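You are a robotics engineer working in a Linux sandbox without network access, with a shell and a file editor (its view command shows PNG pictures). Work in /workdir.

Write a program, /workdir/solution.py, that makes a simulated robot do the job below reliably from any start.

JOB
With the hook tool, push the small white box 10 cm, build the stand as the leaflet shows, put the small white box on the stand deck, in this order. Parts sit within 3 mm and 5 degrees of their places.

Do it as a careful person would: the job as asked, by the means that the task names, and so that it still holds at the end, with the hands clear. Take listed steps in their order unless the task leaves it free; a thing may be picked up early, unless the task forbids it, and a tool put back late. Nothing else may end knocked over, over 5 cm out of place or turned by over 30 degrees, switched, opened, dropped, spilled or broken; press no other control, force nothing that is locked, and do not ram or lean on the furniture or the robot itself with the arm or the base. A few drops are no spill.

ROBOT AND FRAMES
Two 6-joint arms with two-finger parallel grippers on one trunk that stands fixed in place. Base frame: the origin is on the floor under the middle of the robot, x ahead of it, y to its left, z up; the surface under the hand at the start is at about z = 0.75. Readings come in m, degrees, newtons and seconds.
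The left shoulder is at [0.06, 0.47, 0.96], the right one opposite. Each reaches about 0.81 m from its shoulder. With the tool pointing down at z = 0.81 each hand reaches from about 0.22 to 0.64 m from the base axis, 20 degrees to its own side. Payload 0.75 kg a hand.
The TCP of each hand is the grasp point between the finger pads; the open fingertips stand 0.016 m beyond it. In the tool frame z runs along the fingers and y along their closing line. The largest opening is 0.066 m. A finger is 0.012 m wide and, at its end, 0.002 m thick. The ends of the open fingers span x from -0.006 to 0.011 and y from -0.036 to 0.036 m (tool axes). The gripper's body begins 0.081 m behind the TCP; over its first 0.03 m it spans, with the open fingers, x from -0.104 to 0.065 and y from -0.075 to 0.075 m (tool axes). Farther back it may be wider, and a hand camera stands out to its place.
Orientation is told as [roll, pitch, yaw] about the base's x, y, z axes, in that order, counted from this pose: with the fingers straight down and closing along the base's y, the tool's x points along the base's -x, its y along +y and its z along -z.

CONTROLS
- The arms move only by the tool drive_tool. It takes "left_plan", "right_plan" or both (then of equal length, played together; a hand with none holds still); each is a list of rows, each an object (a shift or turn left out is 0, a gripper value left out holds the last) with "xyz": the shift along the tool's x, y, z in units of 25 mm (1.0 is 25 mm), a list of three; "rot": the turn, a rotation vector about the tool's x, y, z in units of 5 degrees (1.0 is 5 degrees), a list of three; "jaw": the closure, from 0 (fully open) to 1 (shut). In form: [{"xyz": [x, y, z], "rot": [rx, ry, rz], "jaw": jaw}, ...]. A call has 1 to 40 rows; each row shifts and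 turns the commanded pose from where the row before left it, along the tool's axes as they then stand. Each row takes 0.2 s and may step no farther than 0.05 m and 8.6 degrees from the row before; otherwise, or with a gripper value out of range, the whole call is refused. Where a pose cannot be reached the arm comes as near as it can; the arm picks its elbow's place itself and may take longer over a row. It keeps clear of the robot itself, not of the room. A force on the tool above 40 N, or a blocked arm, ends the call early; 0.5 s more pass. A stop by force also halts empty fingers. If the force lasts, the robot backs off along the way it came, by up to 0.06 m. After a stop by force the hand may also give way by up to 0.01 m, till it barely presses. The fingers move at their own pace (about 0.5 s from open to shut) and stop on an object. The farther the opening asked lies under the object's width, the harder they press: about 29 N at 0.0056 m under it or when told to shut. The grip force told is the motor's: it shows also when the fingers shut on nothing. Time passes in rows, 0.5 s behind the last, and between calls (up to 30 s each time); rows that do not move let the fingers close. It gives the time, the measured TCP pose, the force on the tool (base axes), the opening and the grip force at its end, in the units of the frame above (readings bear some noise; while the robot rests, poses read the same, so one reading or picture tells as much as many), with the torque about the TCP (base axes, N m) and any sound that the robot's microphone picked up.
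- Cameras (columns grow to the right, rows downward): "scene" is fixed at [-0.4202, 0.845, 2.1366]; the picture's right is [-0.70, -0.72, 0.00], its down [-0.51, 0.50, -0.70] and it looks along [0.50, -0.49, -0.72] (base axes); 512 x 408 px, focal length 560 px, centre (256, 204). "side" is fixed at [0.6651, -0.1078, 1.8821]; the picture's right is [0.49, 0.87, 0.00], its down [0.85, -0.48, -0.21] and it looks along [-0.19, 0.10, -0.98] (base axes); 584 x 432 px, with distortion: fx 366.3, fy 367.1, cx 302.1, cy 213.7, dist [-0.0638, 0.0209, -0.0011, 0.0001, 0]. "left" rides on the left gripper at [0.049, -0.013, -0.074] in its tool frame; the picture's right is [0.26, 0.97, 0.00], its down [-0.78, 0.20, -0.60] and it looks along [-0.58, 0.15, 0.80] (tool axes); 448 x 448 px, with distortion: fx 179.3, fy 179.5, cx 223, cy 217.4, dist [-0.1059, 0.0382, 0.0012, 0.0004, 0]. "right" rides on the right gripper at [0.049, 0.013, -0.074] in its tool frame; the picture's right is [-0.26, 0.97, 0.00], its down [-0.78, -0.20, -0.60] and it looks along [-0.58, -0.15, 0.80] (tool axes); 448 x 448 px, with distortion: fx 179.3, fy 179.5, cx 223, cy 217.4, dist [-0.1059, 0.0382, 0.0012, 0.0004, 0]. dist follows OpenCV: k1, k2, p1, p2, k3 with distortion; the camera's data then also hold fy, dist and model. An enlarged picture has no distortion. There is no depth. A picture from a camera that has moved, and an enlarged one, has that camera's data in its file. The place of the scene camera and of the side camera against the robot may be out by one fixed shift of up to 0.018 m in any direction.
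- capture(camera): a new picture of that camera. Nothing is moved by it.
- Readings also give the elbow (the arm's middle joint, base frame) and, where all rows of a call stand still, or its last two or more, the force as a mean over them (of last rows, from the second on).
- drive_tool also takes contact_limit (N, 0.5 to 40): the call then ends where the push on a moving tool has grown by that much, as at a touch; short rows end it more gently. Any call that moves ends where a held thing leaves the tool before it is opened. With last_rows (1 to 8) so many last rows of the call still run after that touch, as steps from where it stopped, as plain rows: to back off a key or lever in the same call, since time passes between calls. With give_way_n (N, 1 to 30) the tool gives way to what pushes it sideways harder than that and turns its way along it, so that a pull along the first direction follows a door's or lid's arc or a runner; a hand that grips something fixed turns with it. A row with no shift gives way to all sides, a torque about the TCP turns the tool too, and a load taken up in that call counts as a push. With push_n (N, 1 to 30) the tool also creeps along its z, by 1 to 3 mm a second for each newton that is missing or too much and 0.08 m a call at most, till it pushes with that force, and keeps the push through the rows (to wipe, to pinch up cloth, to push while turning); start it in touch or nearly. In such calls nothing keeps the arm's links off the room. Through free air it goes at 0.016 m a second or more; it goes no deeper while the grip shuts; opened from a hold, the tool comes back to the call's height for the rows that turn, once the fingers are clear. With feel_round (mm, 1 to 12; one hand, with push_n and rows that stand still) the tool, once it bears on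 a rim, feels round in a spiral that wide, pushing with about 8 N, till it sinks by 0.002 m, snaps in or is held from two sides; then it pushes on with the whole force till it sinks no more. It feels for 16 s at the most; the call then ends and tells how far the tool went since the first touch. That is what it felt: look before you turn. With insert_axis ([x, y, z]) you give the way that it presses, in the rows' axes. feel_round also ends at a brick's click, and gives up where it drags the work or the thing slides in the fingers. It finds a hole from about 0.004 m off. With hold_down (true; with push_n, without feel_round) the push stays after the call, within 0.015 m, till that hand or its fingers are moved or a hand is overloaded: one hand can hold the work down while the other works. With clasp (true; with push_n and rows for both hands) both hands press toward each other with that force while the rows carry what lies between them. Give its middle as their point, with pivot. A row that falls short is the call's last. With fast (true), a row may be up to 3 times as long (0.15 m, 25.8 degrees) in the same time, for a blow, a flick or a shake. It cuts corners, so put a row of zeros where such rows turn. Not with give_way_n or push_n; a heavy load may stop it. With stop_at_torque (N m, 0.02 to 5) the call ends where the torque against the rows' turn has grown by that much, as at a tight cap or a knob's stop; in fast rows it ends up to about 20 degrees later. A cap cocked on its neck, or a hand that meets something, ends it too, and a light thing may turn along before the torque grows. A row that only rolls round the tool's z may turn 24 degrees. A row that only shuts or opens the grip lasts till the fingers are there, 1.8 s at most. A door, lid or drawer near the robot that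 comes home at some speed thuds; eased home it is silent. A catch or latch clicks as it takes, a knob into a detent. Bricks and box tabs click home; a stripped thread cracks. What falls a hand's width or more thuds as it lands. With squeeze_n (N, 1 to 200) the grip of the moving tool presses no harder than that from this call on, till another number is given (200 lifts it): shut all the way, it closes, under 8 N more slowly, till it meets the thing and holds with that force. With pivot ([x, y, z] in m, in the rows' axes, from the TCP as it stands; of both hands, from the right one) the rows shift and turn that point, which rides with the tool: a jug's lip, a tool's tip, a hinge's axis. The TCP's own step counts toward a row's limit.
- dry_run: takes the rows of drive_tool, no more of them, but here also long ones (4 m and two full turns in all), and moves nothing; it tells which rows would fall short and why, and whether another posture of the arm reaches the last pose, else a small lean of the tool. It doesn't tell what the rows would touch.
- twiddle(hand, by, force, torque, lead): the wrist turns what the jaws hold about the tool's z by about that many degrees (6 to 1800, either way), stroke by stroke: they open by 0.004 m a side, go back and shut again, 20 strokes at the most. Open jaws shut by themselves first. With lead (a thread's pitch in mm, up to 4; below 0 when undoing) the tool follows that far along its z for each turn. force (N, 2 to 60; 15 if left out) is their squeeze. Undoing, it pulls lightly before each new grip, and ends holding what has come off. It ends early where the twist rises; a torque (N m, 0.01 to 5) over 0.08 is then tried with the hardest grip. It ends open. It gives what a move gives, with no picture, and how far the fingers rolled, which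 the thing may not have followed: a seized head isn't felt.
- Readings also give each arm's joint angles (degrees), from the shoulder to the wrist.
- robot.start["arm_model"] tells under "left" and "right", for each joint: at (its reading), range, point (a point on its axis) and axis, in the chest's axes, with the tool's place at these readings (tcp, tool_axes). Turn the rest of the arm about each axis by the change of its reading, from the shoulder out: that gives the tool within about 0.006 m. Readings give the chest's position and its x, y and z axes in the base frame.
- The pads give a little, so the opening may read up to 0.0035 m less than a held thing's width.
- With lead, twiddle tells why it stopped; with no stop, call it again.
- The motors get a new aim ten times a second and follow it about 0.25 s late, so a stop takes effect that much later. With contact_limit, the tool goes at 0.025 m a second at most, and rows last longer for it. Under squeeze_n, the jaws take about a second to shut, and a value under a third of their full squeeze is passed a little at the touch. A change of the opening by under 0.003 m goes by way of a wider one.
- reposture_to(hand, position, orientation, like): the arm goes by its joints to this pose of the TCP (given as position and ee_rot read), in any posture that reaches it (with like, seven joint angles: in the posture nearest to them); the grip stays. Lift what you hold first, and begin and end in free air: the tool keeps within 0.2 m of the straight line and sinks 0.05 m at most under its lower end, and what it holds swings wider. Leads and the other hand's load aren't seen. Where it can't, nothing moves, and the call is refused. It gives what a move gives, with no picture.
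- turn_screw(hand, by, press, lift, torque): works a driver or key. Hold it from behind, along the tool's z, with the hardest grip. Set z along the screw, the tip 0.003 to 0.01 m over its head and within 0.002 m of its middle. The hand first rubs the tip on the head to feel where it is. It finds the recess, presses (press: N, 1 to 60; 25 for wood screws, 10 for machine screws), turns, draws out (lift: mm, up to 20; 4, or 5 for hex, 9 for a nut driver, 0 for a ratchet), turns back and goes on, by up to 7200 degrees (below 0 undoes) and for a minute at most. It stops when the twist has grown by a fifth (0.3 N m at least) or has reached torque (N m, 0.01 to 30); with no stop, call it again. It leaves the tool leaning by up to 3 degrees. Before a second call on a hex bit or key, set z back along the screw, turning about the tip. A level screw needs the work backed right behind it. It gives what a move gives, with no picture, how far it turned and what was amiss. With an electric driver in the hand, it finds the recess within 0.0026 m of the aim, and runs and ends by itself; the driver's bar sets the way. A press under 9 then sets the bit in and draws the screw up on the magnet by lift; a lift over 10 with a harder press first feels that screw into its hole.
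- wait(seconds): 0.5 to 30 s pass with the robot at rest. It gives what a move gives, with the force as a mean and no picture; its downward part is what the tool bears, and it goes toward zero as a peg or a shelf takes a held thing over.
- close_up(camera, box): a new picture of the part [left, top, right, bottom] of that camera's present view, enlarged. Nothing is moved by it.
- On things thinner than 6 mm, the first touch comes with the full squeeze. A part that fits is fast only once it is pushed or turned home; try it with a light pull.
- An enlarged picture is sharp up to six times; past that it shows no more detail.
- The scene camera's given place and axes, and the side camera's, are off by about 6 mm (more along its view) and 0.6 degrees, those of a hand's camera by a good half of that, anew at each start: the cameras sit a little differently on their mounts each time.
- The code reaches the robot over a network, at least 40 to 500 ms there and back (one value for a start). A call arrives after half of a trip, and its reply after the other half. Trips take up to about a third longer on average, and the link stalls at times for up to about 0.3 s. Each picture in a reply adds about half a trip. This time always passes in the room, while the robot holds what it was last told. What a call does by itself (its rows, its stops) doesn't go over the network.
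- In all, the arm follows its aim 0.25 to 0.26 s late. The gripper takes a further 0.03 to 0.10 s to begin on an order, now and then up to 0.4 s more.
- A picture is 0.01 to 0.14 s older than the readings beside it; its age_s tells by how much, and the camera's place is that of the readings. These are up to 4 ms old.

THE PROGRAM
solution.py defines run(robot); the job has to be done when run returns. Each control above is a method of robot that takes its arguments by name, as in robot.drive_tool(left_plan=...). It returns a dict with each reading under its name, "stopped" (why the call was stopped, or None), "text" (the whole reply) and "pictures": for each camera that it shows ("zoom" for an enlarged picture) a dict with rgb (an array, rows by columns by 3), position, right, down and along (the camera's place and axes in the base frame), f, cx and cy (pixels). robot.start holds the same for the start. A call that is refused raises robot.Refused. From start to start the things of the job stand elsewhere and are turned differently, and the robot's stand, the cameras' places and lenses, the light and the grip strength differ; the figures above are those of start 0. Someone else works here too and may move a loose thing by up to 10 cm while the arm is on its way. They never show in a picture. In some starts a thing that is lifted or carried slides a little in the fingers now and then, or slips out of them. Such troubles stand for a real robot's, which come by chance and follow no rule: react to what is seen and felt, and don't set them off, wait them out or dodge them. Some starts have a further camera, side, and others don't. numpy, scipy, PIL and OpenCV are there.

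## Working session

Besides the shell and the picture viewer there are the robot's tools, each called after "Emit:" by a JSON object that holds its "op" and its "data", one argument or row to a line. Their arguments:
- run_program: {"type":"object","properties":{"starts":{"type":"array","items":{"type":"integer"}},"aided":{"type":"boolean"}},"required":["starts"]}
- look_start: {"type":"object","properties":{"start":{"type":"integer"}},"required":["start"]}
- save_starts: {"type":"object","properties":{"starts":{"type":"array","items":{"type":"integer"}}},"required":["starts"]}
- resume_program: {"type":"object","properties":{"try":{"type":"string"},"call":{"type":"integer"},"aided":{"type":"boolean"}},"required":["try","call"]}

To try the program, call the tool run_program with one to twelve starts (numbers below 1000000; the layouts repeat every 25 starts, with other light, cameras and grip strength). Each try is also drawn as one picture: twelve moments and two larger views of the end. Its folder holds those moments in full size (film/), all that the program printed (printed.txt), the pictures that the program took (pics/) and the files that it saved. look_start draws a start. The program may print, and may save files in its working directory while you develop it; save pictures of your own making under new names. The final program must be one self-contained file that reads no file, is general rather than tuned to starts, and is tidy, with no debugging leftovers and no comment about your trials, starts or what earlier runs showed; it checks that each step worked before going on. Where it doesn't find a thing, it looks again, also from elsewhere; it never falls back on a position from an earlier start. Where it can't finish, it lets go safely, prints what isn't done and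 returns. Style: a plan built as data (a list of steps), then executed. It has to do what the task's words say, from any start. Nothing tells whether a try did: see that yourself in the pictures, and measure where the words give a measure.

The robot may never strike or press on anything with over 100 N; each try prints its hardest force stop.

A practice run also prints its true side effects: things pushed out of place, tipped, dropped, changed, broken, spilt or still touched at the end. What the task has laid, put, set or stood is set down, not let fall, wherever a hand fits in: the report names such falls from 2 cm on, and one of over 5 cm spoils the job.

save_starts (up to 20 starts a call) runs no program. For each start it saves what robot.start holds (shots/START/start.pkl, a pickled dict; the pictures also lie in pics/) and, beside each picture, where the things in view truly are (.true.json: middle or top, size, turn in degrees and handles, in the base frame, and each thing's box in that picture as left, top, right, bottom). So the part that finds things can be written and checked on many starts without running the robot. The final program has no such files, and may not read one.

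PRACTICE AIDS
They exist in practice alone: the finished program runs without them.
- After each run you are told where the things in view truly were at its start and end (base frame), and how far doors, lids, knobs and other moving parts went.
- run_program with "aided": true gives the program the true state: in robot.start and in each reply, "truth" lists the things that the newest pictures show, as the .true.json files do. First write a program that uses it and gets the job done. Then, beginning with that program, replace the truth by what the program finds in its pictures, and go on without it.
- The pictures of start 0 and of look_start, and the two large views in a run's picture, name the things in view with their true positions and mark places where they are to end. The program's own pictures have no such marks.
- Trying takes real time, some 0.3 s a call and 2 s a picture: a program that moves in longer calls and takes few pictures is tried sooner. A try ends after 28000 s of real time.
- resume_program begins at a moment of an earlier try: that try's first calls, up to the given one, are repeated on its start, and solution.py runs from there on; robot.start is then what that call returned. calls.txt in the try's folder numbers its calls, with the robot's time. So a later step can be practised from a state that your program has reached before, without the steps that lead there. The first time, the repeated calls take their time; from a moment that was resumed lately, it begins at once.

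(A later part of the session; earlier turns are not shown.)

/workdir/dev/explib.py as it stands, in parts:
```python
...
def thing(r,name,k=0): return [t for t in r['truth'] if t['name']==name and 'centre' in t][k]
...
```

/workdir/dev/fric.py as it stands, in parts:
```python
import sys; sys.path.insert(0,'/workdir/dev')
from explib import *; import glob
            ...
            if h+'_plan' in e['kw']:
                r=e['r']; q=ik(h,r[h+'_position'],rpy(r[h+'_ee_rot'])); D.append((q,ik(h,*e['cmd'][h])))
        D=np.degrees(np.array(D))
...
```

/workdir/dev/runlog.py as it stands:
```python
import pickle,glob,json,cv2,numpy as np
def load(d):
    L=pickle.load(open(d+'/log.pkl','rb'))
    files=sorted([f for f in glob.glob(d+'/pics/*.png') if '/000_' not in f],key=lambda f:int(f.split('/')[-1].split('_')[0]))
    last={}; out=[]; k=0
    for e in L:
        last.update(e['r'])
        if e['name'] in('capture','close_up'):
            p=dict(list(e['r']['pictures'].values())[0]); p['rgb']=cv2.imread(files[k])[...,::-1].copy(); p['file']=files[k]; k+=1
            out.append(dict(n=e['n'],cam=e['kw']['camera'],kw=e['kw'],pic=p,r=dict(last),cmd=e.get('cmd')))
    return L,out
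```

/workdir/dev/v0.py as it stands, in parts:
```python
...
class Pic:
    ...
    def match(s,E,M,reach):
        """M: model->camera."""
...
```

View /tmp/a.png

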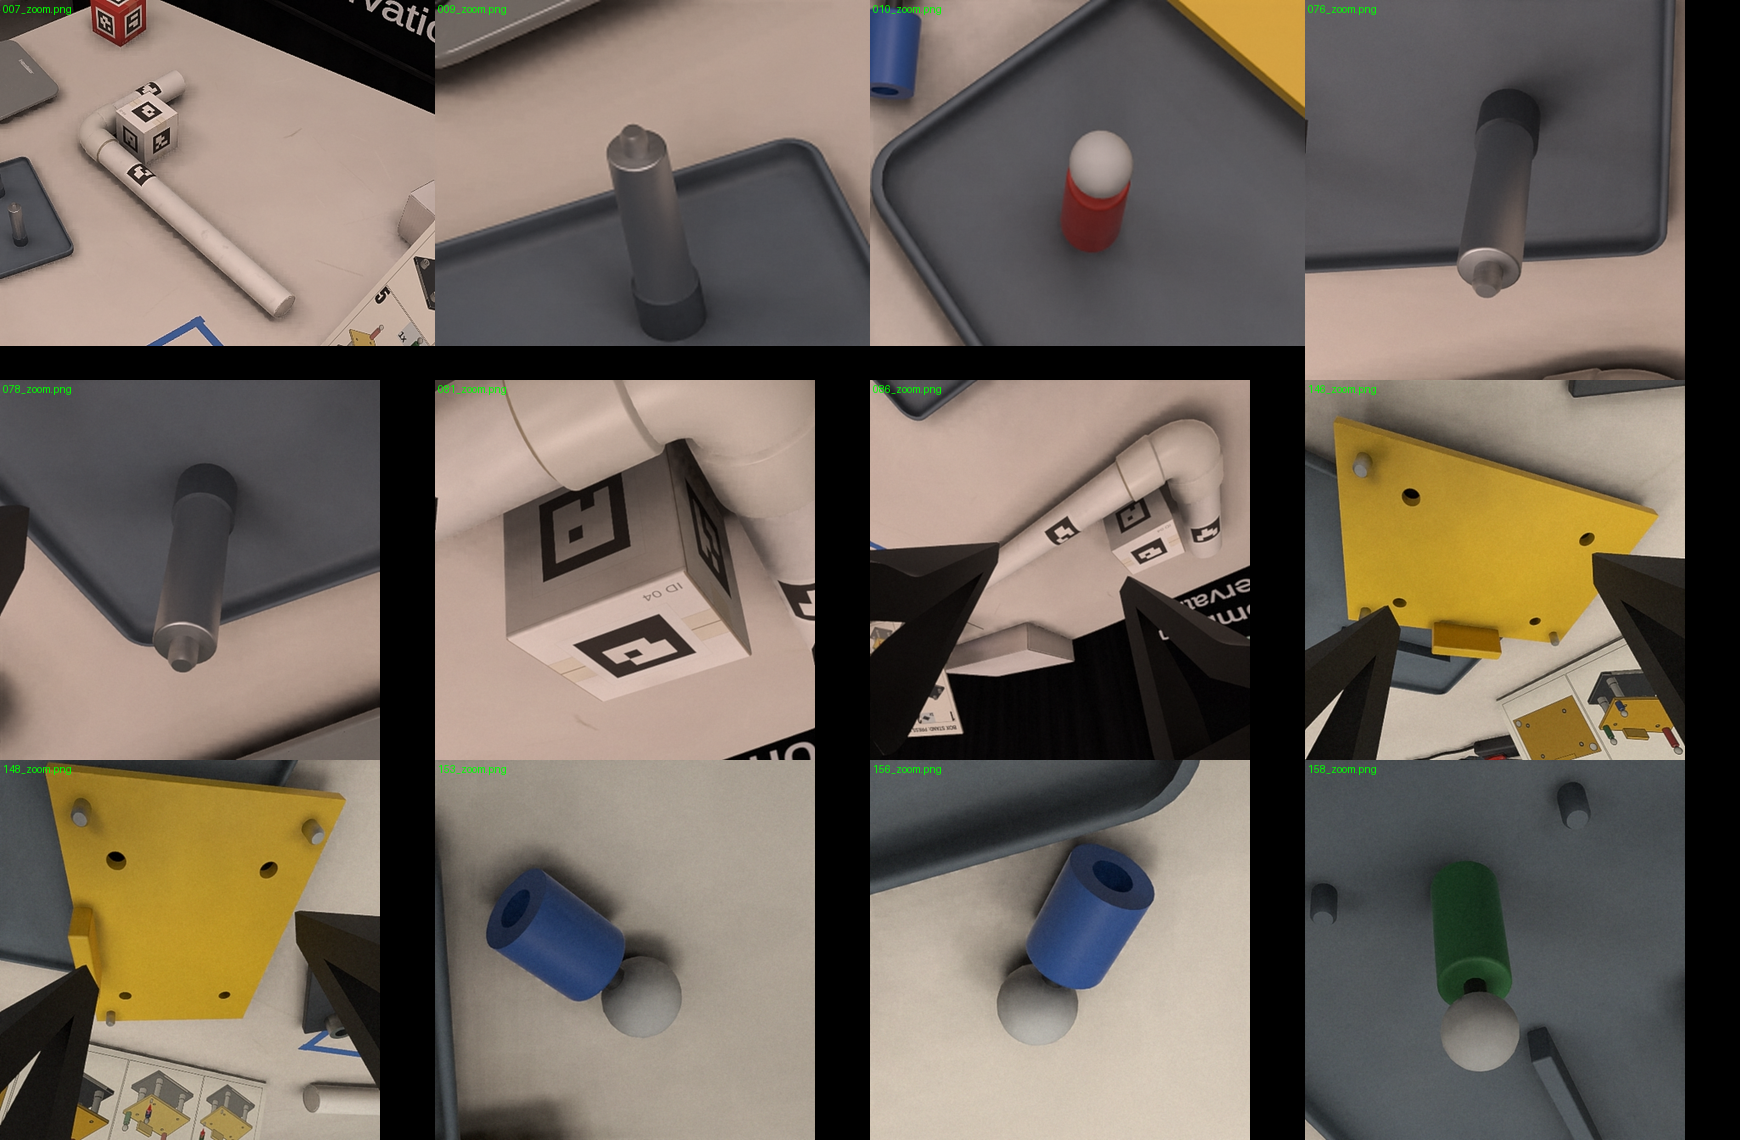

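```bash
cd /workdir; mkdir -p src; cat > src/10_geometry.py <<'E'
"""Push the white box with the hook, build the stand of the leaflet and put the box on it.

Things are found by fitting solid models to the pictures of the hand cameras. The same pictures
calibrate the arms, so all poses below are true ones in the base frame, as 4 x 4 matrices.
"""
import itertools
from dataclasses import dataclass, field

import cv2
import numpy as np
from scipy.spatial.transform import Rotation

DEG = np.pi / 180
TABLE = 0.75
X, Y, Z = np.eye(3)


class Failed(Exception):
    """An action did not have its effect."""


# ---------------------------------------------------------------- geometry

def pose(position=(0, 0, 0), axes=None):
    frame = np.eye(4)
    frame[:3, 3] = position
    if axes is not None:
        frame[:3, :3] = axes
    return frame


def turn(vector):
    """The rotation matrix of a rotation vector."""
    return cv2.Rodrigues(np.array(vector, float))[0]


def turn_vector(axes):
    return Rotation.from_matrix(axes[:3, :3]).as_rotvec()


def inverse(frame):
    return pose(-frame[:3, :3].T @ frame[:3, 3], frame[:3, :3].T)


def place(frame, points):
    return np.asarray(points) @ frame[:3, :3].T + frame[:3, 3]


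def twist(six):
    return pose(six[:3], turn(six[3:]))


def untwist(frame):
    return np.r_[frame[:3, 3], turn_vector(frame)]


def flat(x, y, yaw=0.0, z=TABLE):
    return pose((x, y, z), turn(yaw * Z))


def shifted(frame, shift):
    return pose(shift) @ frame


def turned(frame, vector, pivot):
    return pose(pivot, turn(vector)) @ pose(-np.asarray(pivot)) @ frame


def between(a, b, share):
    spin = turn(share * turn_vector(b[:3, :3] @ a[:3, :3].T))
    return pose(a[:3, 3] + share * (b[:3, 3] - a[:3, 3]), spin @ a[:3, :3])


def length(vectors):
    return np.linalg.norm(vectors, axis=-1)


def unit(vectors):
    return vectors / np.maximum(length(vectors), 1e-12)[..., None]


def bearing(vector):
    return np.arctan2(vector[1], vector[0])


def heading(angle):
    return np.array([np.cos(angle), np.sin(angle), 0.0])


def wrap(angle, period=2 * np.pi):
    return (angle + period / 2) % period - period / 2


def angle_between(a, b):
    return np.arccos(np.clip(unit(a) @ unit(b), -1, 1))


def swing(a, b):
    """The smallest rotation vector that takes direction a to direction b."""
    return unit(np.cross(a, b) + 1e-10 * X) * angle_between(a, b)


def solve(residuals, start, scales):
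    """Robust least squares with a unit prior on each unknown; one step for each outlier scale.

    Returns the unknowns and the information that the residuals hold about them.
    """
    x = np.array(start, float)
    for scale in scales:
        r, weight = residuals(x)
        slope = np.array([residuals(x + 1e-4 * d)[0] - r for d in np.eye(len(x))]).T / 1e-4
        weighted = slope.T * (weight / (1 + (r / scale) ** 2) ** 2)
        information = weighted @ slope
        x = x - np.linalg.solve(information + np.eye(len(x)), weighted @ r + x)
    return x, information
E
cat > src/20_solids.py <<'E'


# ---------------------------------------------------------------- solids
# A shape is a list of solids. A solid tells its outline as seen from an eye, which rays it stops
# and how far points are from it. An outline is an array with a row for each sample: point,
# tangent, outward direction and contrast. A contrast weighs the log colour inside against that
# outside; EITHER stands for any change of colour.

LIGHT = (1 / 3, 1 / 3, 1 / 3)
DARK = (-1 / 3, -1 / 3, -1 / 3)
EITHER = (0, 0, 0)
YELLOW = (0.6, 0.4, -1)
NOT_YELLOW = (-0.6, -0.4, 1)
HUES = {"red": (1, -0.5, -0.5), "green": (-0.5, 1, -0.5), "blue": (-0.7, -0.3, 1)}


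def samples(points, *columns):
    return np.hstack([points] + [np.broadcast_to(column, points.shape) for column in columns])


def line(a, b, outward, contrast):
    count = int(np.clip(length(b - a) / 0.0015, 2, 30))
    return samples(a + np.outer((np.arange(count) + 0.5) / count, b - a), unit(b - a), outward, contrast)


def circle(centre, axes, radius, contrast):
    angles = np.arange(24) * 15 * DEG
    outward = np.outer(np.cos(angles), axes[:, 0]) + np.outer(np.sin(angles), axes[:, 1])
    return samples(centre + radius * outward, np.cross(axes[:, 2], outward), outward, contrast)


class Hull:
    """A convex solid with six faces. Edges no higher than floor are left out of its outline."""

    def __init__(self, corners, contrast=None, creases=None, floor=-1.0):
        self.corners = np.array(corners, float)
        self.contrasts = (None, contrast, creases)
        index = np.arange(8).reshape(2, 2, 2)
        faces = [index.take(side, axis).ravel() for axis in range(3) for side in (0, 1)]
        quads = self.corners[np.array(faces)]
        normals = unit(np.cross(quads[:, 3] - quads[:, 0], quads[:, 2] - quads[:, 1]))
        outward = ((quads.mean(1) - self.corners.mean(0)) * normals).sum(1)
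        self.normals = normals * np.sign(outward)[:, None]
        self.offsets = (quads.mean(1) * self.normals).sum(1)
        self.edges = []
        for i, j in itertools.combinations(range(6), 2):
            ends = self.corners[np.intersect1d(faces[i], faces[j])]
            if len(ends) and ends[:, 2].max() > floor:
                self.edges.append((i, j, ends))

    def outline(self, eye):
        seen = (self.normals @ eye > self.offsets).astype(int)
        return [line(*ends, self.normals[i] + self.normals[j], self.contrasts[seen[i] + seen[j]])
                for i, j, ends in self.edges if self.contrasts[seen[i] + seen[j]]]

    def stops(self, points, rays):
        rate = rays @ self.normals.T + 1e-12
        share = (self.offsets - 3e-4 - points @ self.normals.T) / rate
        return np.where(rate < 0, share, 0).max(1) < np.where(rate > 0, share, 1).min(1)

    def distance(self, points):
        beyond = points @ self.normals.T - self.offsets
        return length(np.maximum(beyond, 0)) + np.minimum(beyond.max(-1), 0)


def block(low, high, *looks, **more):
    return Hull(list(itertools.product(*zip(low, high))), *looks, **more)


class Rod:
    """A cylinder from a to b, with the contrasts of its sides and of its rims at a and b."""

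    def __init__(self, a, b, radius, sides=None, rim_a=None, rim_b=None):
        self.a, self.b, self.radius = np.array(a, float), np.array(b, float), radius
        self.axes, self.span = turn(swing(Z, self.b - self.a)), length(self.b - self.a)
        self.sides, self.rims = sides, ((self.a, rim_a), (self.b, rim_b))

    def outline(self, eye):
        lines = [circle(end, self.axes, self.radius, rim) for end, rim in self.rims if rim]
        toward = ((eye - self.a) @ self.axes)[:2]
        if self.sides and length(toward) > 1.5 * self.radius:
            for sign in (-1, 1):
                out = self.axes @ heading(bearing(toward) + sign * np.arccos(self.radius / length(toward)))
                lines.append(line(self.a + self.radius * out, self.b + self.radius * out, out, self.sides))
        return lines

    def stops(self, points, rays):
        points, rays = (points - self.a) @ self.axes, rays @ self.axes + 1e-12
        rate = (rays[:, :2] ** 2).sum(1)
        nearest = -(points[:, :2] * rays[:, :2]).sum(1) / rate
        excess = ((points[:, :2] ** 2).sum(1) - (self.radius - 2e-4) ** 2) / rate
        half = np.sqrt(np.maximum(nearest ** 2 - excess, 0))
        ends = np.array([-points[:, 2], self.span - points[:, 2]]) / rays[:, 2]
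        return np.maximum(nearest - half, ends.min(0)).clip(1e-3) < np.minimum(nearest + half, ends.max(0)).clip(max=1)

    def distance(self, points):
        points = (points - self.a) @ self.axes
        beyond = np.stack([length(points[..., :2]) - self.radius,
                           abs(points[..., 2] - self.span / 2) - self.span / 2], -1)
        return length(np.maximum(beyond, 0)) + np.minimum(beyond.max(-1), 0)


def upright(at, low, high, radius, *looks, **more):
    return Rod((*at, low), (*at, high), radius, *looks, **more)


class Ball:
    def __init__(self, centre, radius, contrast=None):
        self.centre, self.radius, self.contrast = np.array(centre, float), radius, contrast

    def outline(self, eye):
        toward = eye - self.centre
        sine = min(self.radius / length(toward), 1)
        rim = (self.centre + sine ** 2 * toward, turn(swing(Z, toward)), self.radius * np.sqrt(1 - sine ** 2))
        return [circle(*rim, self.contrast)] if self.contrast else []

    def stops(self, points, rays):
        share = (((self.centre - points) * rays).sum(1) / (rays ** 2).sum(1)).clip(0, 1)
        return self.distance(points + share[:, None] * rays) < -2e-4

    def distance(self, points):
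        return length(points - self.centre) - self.radius


class Print:
    """A polygon printed on a solid."""

    def __init__(self, corners, contrast):
        self.corners = np.array(corners, float)
        self.lines = [line(a, b, (a + b) / 2 - self.corners.mean(0), contrast)
                      for a, b in zip(self.corners, np.roll(self.corners, 1, 0))]

    def outline(self, eye):
        return self.lines

    def stops(self, points, rays):
        return np.zeros(len(points), bool)

    def distance(self, points):
        return np.full(points.shape[:-1], np.inf)


def hidden(points, eye, bodies):
    """Which points are hidden from the eye by the bodies, each a shape with its pose."""
    result = np.zeros(len(points), bool)
    for shape, frame in bodies:
        local = place(inverse(frame), points)
        rays = place(inverse(frame), eye) - local
        for solid in shape:
            result |= solid.stops(local, rays)
    return result


def distance(points, shape, frame):
    local = place(inverse(frame), points)
    return np.min([solid.distance(local) for solid in shape], 0)
E
cat > src/30_pictures.py <<'E'


# ---------------------------------------------------------------- fitting shapes to pictures

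class Picture:
    """A picture without distortion, the pose of its camera and the bodies that block its view."""

    def __init__(self, shot, camera, blinds=()):
        self.rgb = shot["rgb"]
        self.smooth = cv2.GaussianBlur(self.rgb.astype(np.float32), (0, 0), 0.7)
        self.focus, self.middle = shot["f"], np.array([shot["cx"], shot["cy"]]) - 0.5
        self.camera, self.blinds = camera, list(blinds)

    @property
    def eye(self):
        return self.camera[:3, 3]

    def pixels(self, points):
        local = (points - self.eye) @ self.camera[:3, :3]
        return local[..., :2] / np.maximum(local[..., 2:], 1e-3) * self.focus + self.middle

    def rays(self, pixels):
        offsets = (np.asarray(pixels, float) - self.middle) / self.focus
        return unit(offsets @ self.camera[:3, :2].T + self.camera[:3, 2])

    def on_level(self, pixels, height):
        rays = self.rays(pixels)
        return self.eye + rays * (height - self.eye[2]) / np.minimum(rays[..., 2:], -1e-3)

    def shows(self, points, bodies=()):
        pixels = self.pixels(points)
        inside = ((pixels > 2) & (pixels < np.array(self.rgb.shape[1::-1]) - 3)).all(-1)
        return inside & ~hidden(points, self.eye, self.blinds + list(bodies))

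    def colours(self, pixels):
        grid = np.clip(pixels, -1e4, 1e4).astype(np.float32).reshape(len(pixels), -1, 2)
        colours = cv2.remap(self.smooth, grid, None, cv2.INTER_LINEAR, borderMode=cv2.BORDER_REPLICATE)
        return colours.reshape(*pixels.shape[:-1], 3)

    def outline(self, shape, frame, bodies=()):
        """The visible outline of a shape: points in its frame, their pixels, normals and contrasts."""
        eye = place(inverse(frame), self.eye)
        rows = np.vstack([part for solid in shape for part in solid.outline(eye)])
        rows = rows[self.shows(place(frame, rows[:, :3]), [(shape, frame), *bodies])]
        pixels = self.pixels(place(frame, rows[:, :3]))
        along, out = (self.pixels(place(frame, rows[:, :3] + 1e-4 * rows[:, k:k + 3])) - pixels for k in (3, 6))
        normals = unit(along[:, ::-1] * (1, -1))
        return rows[:, :3], pixels, normals * np.sign((normals * out).sum(1))[:, None], rows[:, 9:]

    def edges(self, pixels, normals, contrasts, reach):
        """The best edge within reach of each outline sample, and how clear it is (0 to 1)."""
        steps = np.arange(-int(reach) - 3, int(reach) + 4)
        across = pixels[:, None] + steps[:, None] * normals[:, None]
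        along = (normals[:, ::-1] * (1, -1))[:, None]
        profile = np.mean([self.colours(across + side * along) for side in (-1.5, 0, 1.5)], 0)
        drop = np.log(profile[:, :-2] + 12) - np.log(profile[:, 2:] + 12)
        signed = contrasts.any(1)[:, None]
        response = np.where(signed, (drop * contrasts[:, None]).sum(2), length(drop) / 1.7)
        inner = response[:, 2:-2]
        peaks = (inner >= response[:, 1:-3]) & (inner >= response[:, 3:-1])
        score = peaks * np.minimum(inner, 0.25 + 0.2 * inner) * np.exp(-0.5 * (steps[3:-3] / reach) ** 2)
        window = score.argmax(1)[:, None] + np.arange(5)
        slope = length(profile[:, :-2] - profile[:, 2:]) * (response > 0)
        mass = np.take_along_axis(slope, window, 1) ** 2 + 1e-9
        offset = (mass * steps[1:-1][window]).sum(1) / mass.sum(1)
        strength = np.take_along_axis(response, window, 1)[:, 2] * (score.max(1) > 0)
        return pixels + offset[:, None] * normals, np.clip((strength - 0.025) / 0.08, 0, 1)


@dataclass
class Fit:
    pose: np.ndarray
    quality: float = 0.0
    information: np.ndarray = None


def fit(shape, guess, doubt, pictures, reach=0.004, about=None, bodies=()):
    """Move a shape from a guess till its outline lies on the edges in the pictures.

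    doubt holds the guess's deviations along and round the axes of the frame about (the shape's
    own if left out); edges are sought reach metres wide. The quality is the share of the visible
    outline that ends on an edge.
    """
    about = guess if about is None else about
    doubt, local = np.array(doubt, float), inverse(about) @ guess
    x, result = np.zeros(6), Fit(guess)

    def residuals(y):
        frame = about @ twist(y * doubt) @ local
        gaps = [((picture.pixels(place(frame, points)) - edge) * normals).sum(1) / width
                for picture, points, normals, width, edge, _ in matches]
        return np.concatenate(gaps), 4 * np.concatenate([match[-1] for match in matches])

    for share in (1, 0.8, 0.6, 0.4, 0.2, 0, 0):
        matches = []
        for picture in pictures:
            points, pixels, normals, contrasts = picture.outline(shape, result.pose, bodies)
            if len(points) > 10:
                scale = picture.focus / np.median(length(place(result.pose, points) - picture.eye))
                width = 2.5 * np.clip(reach * scale / 2.5, 1, 20) ** share
                matches.append((picture, points, normals, width, *picture.edges(pixels, normals, contrasts, width)))
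        if not matches:
            return Fit(guess)
        x, information = solve(residuals, x, (0.7, 0.4, 0.25))
        result.pose, result.information = about @ twist(x * doubt) @ local, information / np.outer(doubt, doubt)
    gaps, weights = residuals(x)
    result.quality = np.mean((abs(gaps) < 0.5) & (weights > 0.8))
    return result


def best(fits):
    return max(fits, key=lambda result: result.quality, default=Fit(None))
E
cat > dev/lib.py <<'E'
import sys,glob,pickle,time; sys.path.insert(0,'/workdir/dev')
for _f in sorted(glob.glob('/workdir/src/*.py')): exec(compile(open(_f).read(),_f,'exec'))
import runlog, explib
np.set_printoptions(linewidth=220,suppress=True,formatter={'float':lambda v:'%.2f'%v})
def stated(d): return pose(d['position'],Rotation.from_matrix(np.array([d['right'],d['down'],d['along']]).T).as_matrix())
def draw(pic,items,z=1.3,gamma=0.7,text=''):
    im=cv2.resize((255*(pic.rgb[...,::-1]/255.)**gamma).astype(np.uint8),None,fx=z,fy=z,interpolation=cv2.INTER_CUBIC)
    for k,(shape,T) in enumerate(items):
        try: px=pic.outline(shape,T)[1]
        except ValueError: continue
        for u in px: cv2.circle(im,tuple(np.clip(((u+.5)*z-.5)*16,-1e6,1e6).astype(int)),12,[(0,255,0),(255,0,255),(0,0,255),(255,255,0)][k%4],-1,cv2.LINE_AA,4)
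    cv2.putText(im,text,(4,16),0,.5,(0,0,0),3); cv2.putText(im,text,(4,16),0,.5,(0,255,255),1)
    return im
def sheet(ims,cols=3,out='/tmp/a.png'):
    h=max(i.shape[0] for i in ims); w=max(i.shape[1] for i in ims)
    M=np.zeros((h*((len(ims)+cols-1)//cols),w*cols,3),np.uint8)
    for k,i in enumerate(ims): M[k//cols*h:k//cols*h+i.shape[0],k%cols*w:k%cols*w+i.shape[1]]=i
    cv2.imwrite(out,M)
def dims(make,p0,items,doubt,rounds=(8,6,4,3,2.5,2.5),ps=0.004):
    """items: [pictures,pose,(extra arg)]"""
    from scipy.spatial import cKDTree
    p=np.array(p0,float); doubt=np.array(doubt,float)
    for width in rounds:
        A=np.eye(len(p))/ps**2; b=np.zeros(len(p)); qs=[]
        Hs=[]
        for it in items:
            Jp,Jx,R,W=[],[],[],[]
            for pic in it[0]:
                mk=lambda p:make(*p,*getattr(pic,'extra',()))
                T=it[1]; P,px,n,c=pic.outline(mk(p),T)
                if len(P)<10: continue
                q,w=pic.edges(px,n,c,width); eye=place(inverse(T),pic.eye)
                res=lambda P,T:((pic.pixels(place(T,P))-q)*n).sum(1)
                r=res(P,T); J=[]
                for k in range(len(p)):
                    d=p.copy(); d[k]+=1e-7; F=np.vstack([e for s in mk(d) for e in s.outline(eye)])[:,:3]; dd,idx=cKDTree(F).query(P)
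                    J.append((res(F[idx],T)-r)/1e-7*(dd<1e-6))
                Jp.append(np.array(J).T); Jx.append(np.array([(res(P,T@twist(d*1e-6))-r)/1e-6 for d in np.eye(6)]).T); R.append(r); W.append(w/(1+(r/(width/2.5))**2)**2)
            if not R: continue
            Jp,Jx,r,w=np.vstack(Jp),np.vstack(Jx),np.concatenate(R),np.concatenate(W); qs.append(np.mean((abs(r)<1.2)&(w>.1)))
            Hx=np.linalg.inv(Jx.T@(Jx*w[:,None])+np.diag(1/doubt**2)); C=Jp.T@(Jx*w[:,None]); g=Jx.T@(w*r)
            if len(it)>2: g=g+untwist(inverse(it[2])@it[1])/doubt**2
            A+=Jp.T@(Jp*w[:,None])-C@Hx@C.T; b+=Jp.T@(w*r)-C@Hx@g; Hs.append((it,Hx,C,g))
        dp=-np.linalg.solve(A,b); p=p+dp
        for it,Hx,C,g in Hs: it[1]=it[1]@twist(-Hx@(g+C.T@dp))
    print(p*1e3,'q',np.array(qs))
    return p
E
cat > dev/m1.py <<'E'
from lib import *
R={s:runlog.load(f'/workdir/runs/006_start{s}') for s in(12,3,19)}
def T0(s,nm,dz=None):
    t=explib.thing(R[s][0][0]['r'],nm); return flat(*t['centre'][:2],t['yaw']*DEG,t['foot_top_z'][0] if dz is None else t['centre'][2]+dz)
def init(shape,s,i,T,reach,span=0.025,step=0.0125,tilt=.05):
    e=R[s][1][i]; pic=Picture(e['pic'],stated(e['pic'])); g=np.arange(-span,span+1e-6,step)
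    f=best(fit(shape,shifted(T,pic.camera[:3,:2]@[a,b]),[.01]*3+[tilt]*3,[pic],reach) for a in g for b in g)
    print(s,i,'%.2f'%f.quality,end='; '); return [[pic],f.pose]
def deck(t=.008,hr=.0045,px=.076,py=.052,pr=.003,ph=.018,hx=.025,hy=.05,hy2=.062):
    return [block((-.086,-.062,0),(.086,.062,t),YELLOW,EITHER),block((-hx,hy,t),(hx,hy2,.032),EITHER,EITHER,floor=t)]+[upright((a,b),t-1e-4,t,hr,rim_b=DARK) for a in(-.052,.052) for b in(-.038,.038)]+[upright(a,t,ph,pr,NOT_YELLOW,NOT_YELLOW,EITHER) for a in[(-px,py),(px,py),(px,-py)]]
def box(m=.019):
    sq=np.array([[-1,-1],[-1,1],[1,1],[1,-1]])*m
    return [block((-.034,-.034,0),(.034,.034,.068),EITHER,EITHER,floor=0),Print(np.c_[sq,[.068]*4],DARK)]+[Print(np.c_[[.034]*4,sq+[0,.034]]@turn(k*90*DEG*Z),DARK) for k in range(4)]
if __name__=='__main__':
    ims=[]
    items=[init(deck(),s,i,T0(s,'stand deck',-.016),.02,.01,.02,.1) for s in R for i in(7,28,29,30)]
    p=dims(deck,deck.__defaults__,items,[.01]*3+[.1]*3,rounds=(10,8,8,6,6,4,3,2.5,2.5)); ims+=[draw(it[0][0],[(deck(*p),it[1])],1.0) for it in items[1:12:3]]
    items=[init(box(),s,i,T0(s,'small white box'),.008) for s in R for i in(20,21)]
    p=dims(box,box.__defaults__,items,[.01]*3+[.1]*3); ims+=[draw(it[0][0],[(box(*p),it[1])],1.0) for it in items[:4]]
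    sheet(ims,4)
E
time python3 dev/m1.py
```

```text
12 7 0.63; 12 28 0.70; 12 29 0.63; 12 30 0.66; 3 7 0.65; 3 28 0.66; 3 29 0.52; 3 30 0.45; 19 7 0.69; 19 28 0.63; 19 29 0.31; 19 30 0.24; [8.45 4.44 74.34 50.31 2.76 19.42 25.54 52.55 61.96] q [0.85 0.85 0.82 0.83 0.89 0.87 0.59 0.47 0.91 0.78 0.67 0.23]
12 20 0.46; 12 21 0.51; 3 20 0.46; 3 21 0.41; 19 20 0.48; 19 21 0.41; [17.27] q [0.73 0.85 0.74 0.78 0.77 0.81]
real	0m10.354s
user	0m10.425s
sys	0m0.116s
```

View /tmp/a.png

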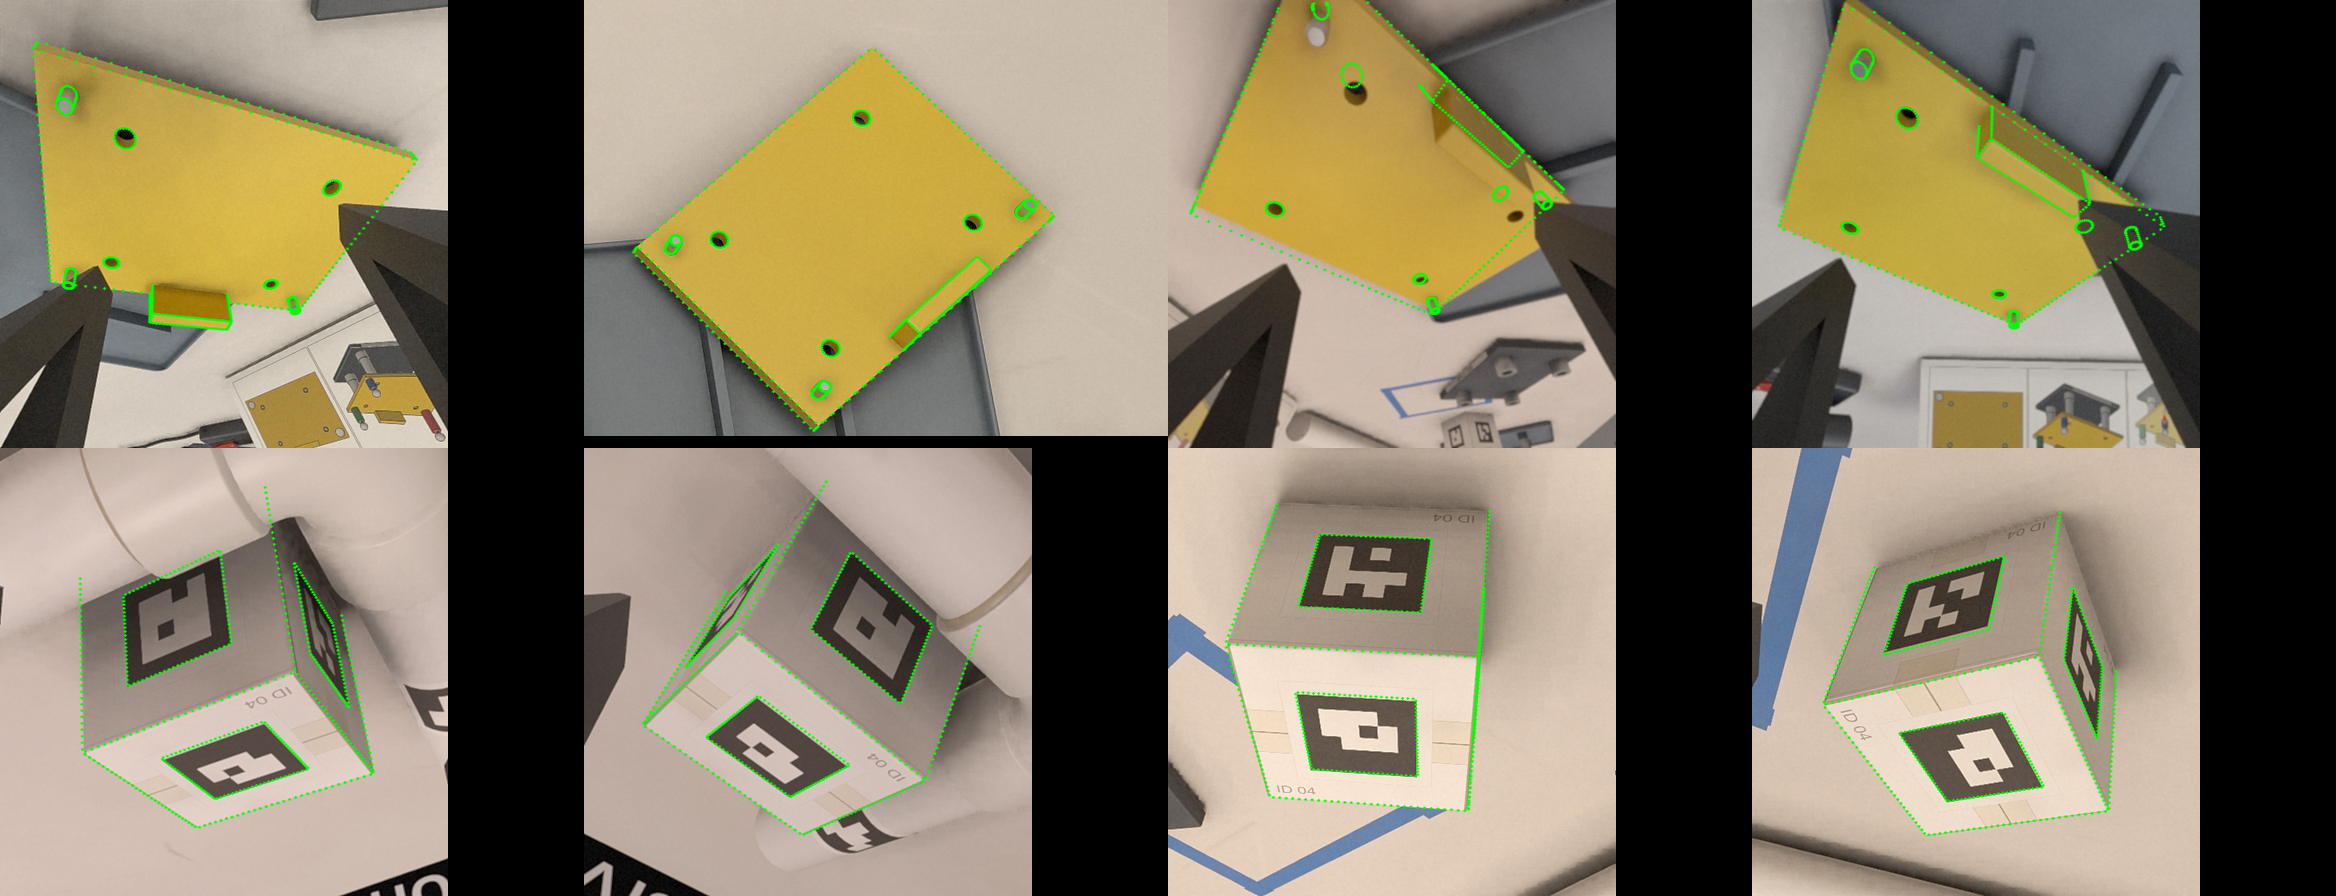

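```bash
cd /workdir && ls -la . dev src runs
```

```text
.:
total 44
drwxr-xr-x  8 agent agent 4096 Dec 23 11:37 .
drwxr-xr-x 22 root  root  4096 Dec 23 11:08 ..
drwxr-xr-x  2 agent agent 4096 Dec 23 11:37 dev
drwxr-xr-x  2 agent agent 4096 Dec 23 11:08 pics
drwxr-xr-x 11 agent agent 4096 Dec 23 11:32 runs
drwxr-xr-x 32 agent agent 4096 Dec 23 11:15 shots
-rw-r--r--  1 agent agent 6292 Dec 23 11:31 solution.py
drwxr-xr-x  2 agent agent 4096 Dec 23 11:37 src
drwxr-xr-x  3 agent agent 4096 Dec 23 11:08 start0

dev:
total 64
drwxr-xr-x 2 agent agent 4096 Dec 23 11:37 .
drwxr-xr-x 8 agent agent 4096 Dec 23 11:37 ..
-rw-r--r-- 1 agent agent 1535 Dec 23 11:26 cal1.py
-rw-r--r-- 1 agent agent 1190 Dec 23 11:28 cal2.py
-rw-r--r-- 1 agent agent 1968 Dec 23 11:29 cal3.py
-rw-r--r-- 1 agent agent 2085 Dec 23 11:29 cal4.py
-rw-r--r-- 1 agent agent  544 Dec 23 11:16 common.py
-rw-r--r-- 1 agent agent 4042 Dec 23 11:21 explib.py
-rw-r--r-- 1 agent agent  841 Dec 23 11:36 fric.py
-rw-r--r-- 1 agent agent  597 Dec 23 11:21 jlog.py
-rw-r--r-- 1 agent agent 2929 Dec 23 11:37 lib.py
-rw-r--r-- 1 agent agent 1705 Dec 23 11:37 m1.py
-rw-r--r-- 1 agent agent  658 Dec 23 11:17 mont.py
-rw-r--r-- 1 agent agent  595 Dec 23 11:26 runlog.py
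-rw-r--r-- 1 agent agent 7362 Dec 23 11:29 v0.py

runs:
total 44
drwxr-xr-x 11 agent agent 4096 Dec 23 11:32 .
drwxr-xr-x  8 agent agent 4096 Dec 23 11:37 ..
drwxr-xr-x  4 agent agent 4096 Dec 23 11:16 003_start3
drwxr-xr-x  4 agent agent 4096 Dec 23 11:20 004_start3
drwxr-xr-x  4 agent agent 4096 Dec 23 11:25 005_start13
drwxr-xr-x  4 agent agent 4096 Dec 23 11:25 005_start18
drwxr-xr-x  4 agent agent 4096 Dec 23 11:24 005_start22
drwxr-xr-x  4 agent agent 4096 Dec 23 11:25 005_start24
drwxr-xr-x  4 agent agent 4096 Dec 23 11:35 006_start12
drwxr-xr-x  4 agent agent 4096 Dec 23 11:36 006_start19
drwxr-xr-x  4 agent agent 4096 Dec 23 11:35 006_start3

src:
total 28
drwxr-xr-x 2 agent agent 4096 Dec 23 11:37 .
drwxr-xr-x 8 agent agent 4096 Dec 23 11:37 ..
-rw-r--r-- 1 agent agent 2969 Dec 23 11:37 10_geometry.py
-rw-r--r-- 1 agent agent 6743 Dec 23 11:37 20_solids.py
-rw-r--r-- 1 agent agent 5551 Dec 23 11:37 30_pictures.py
```

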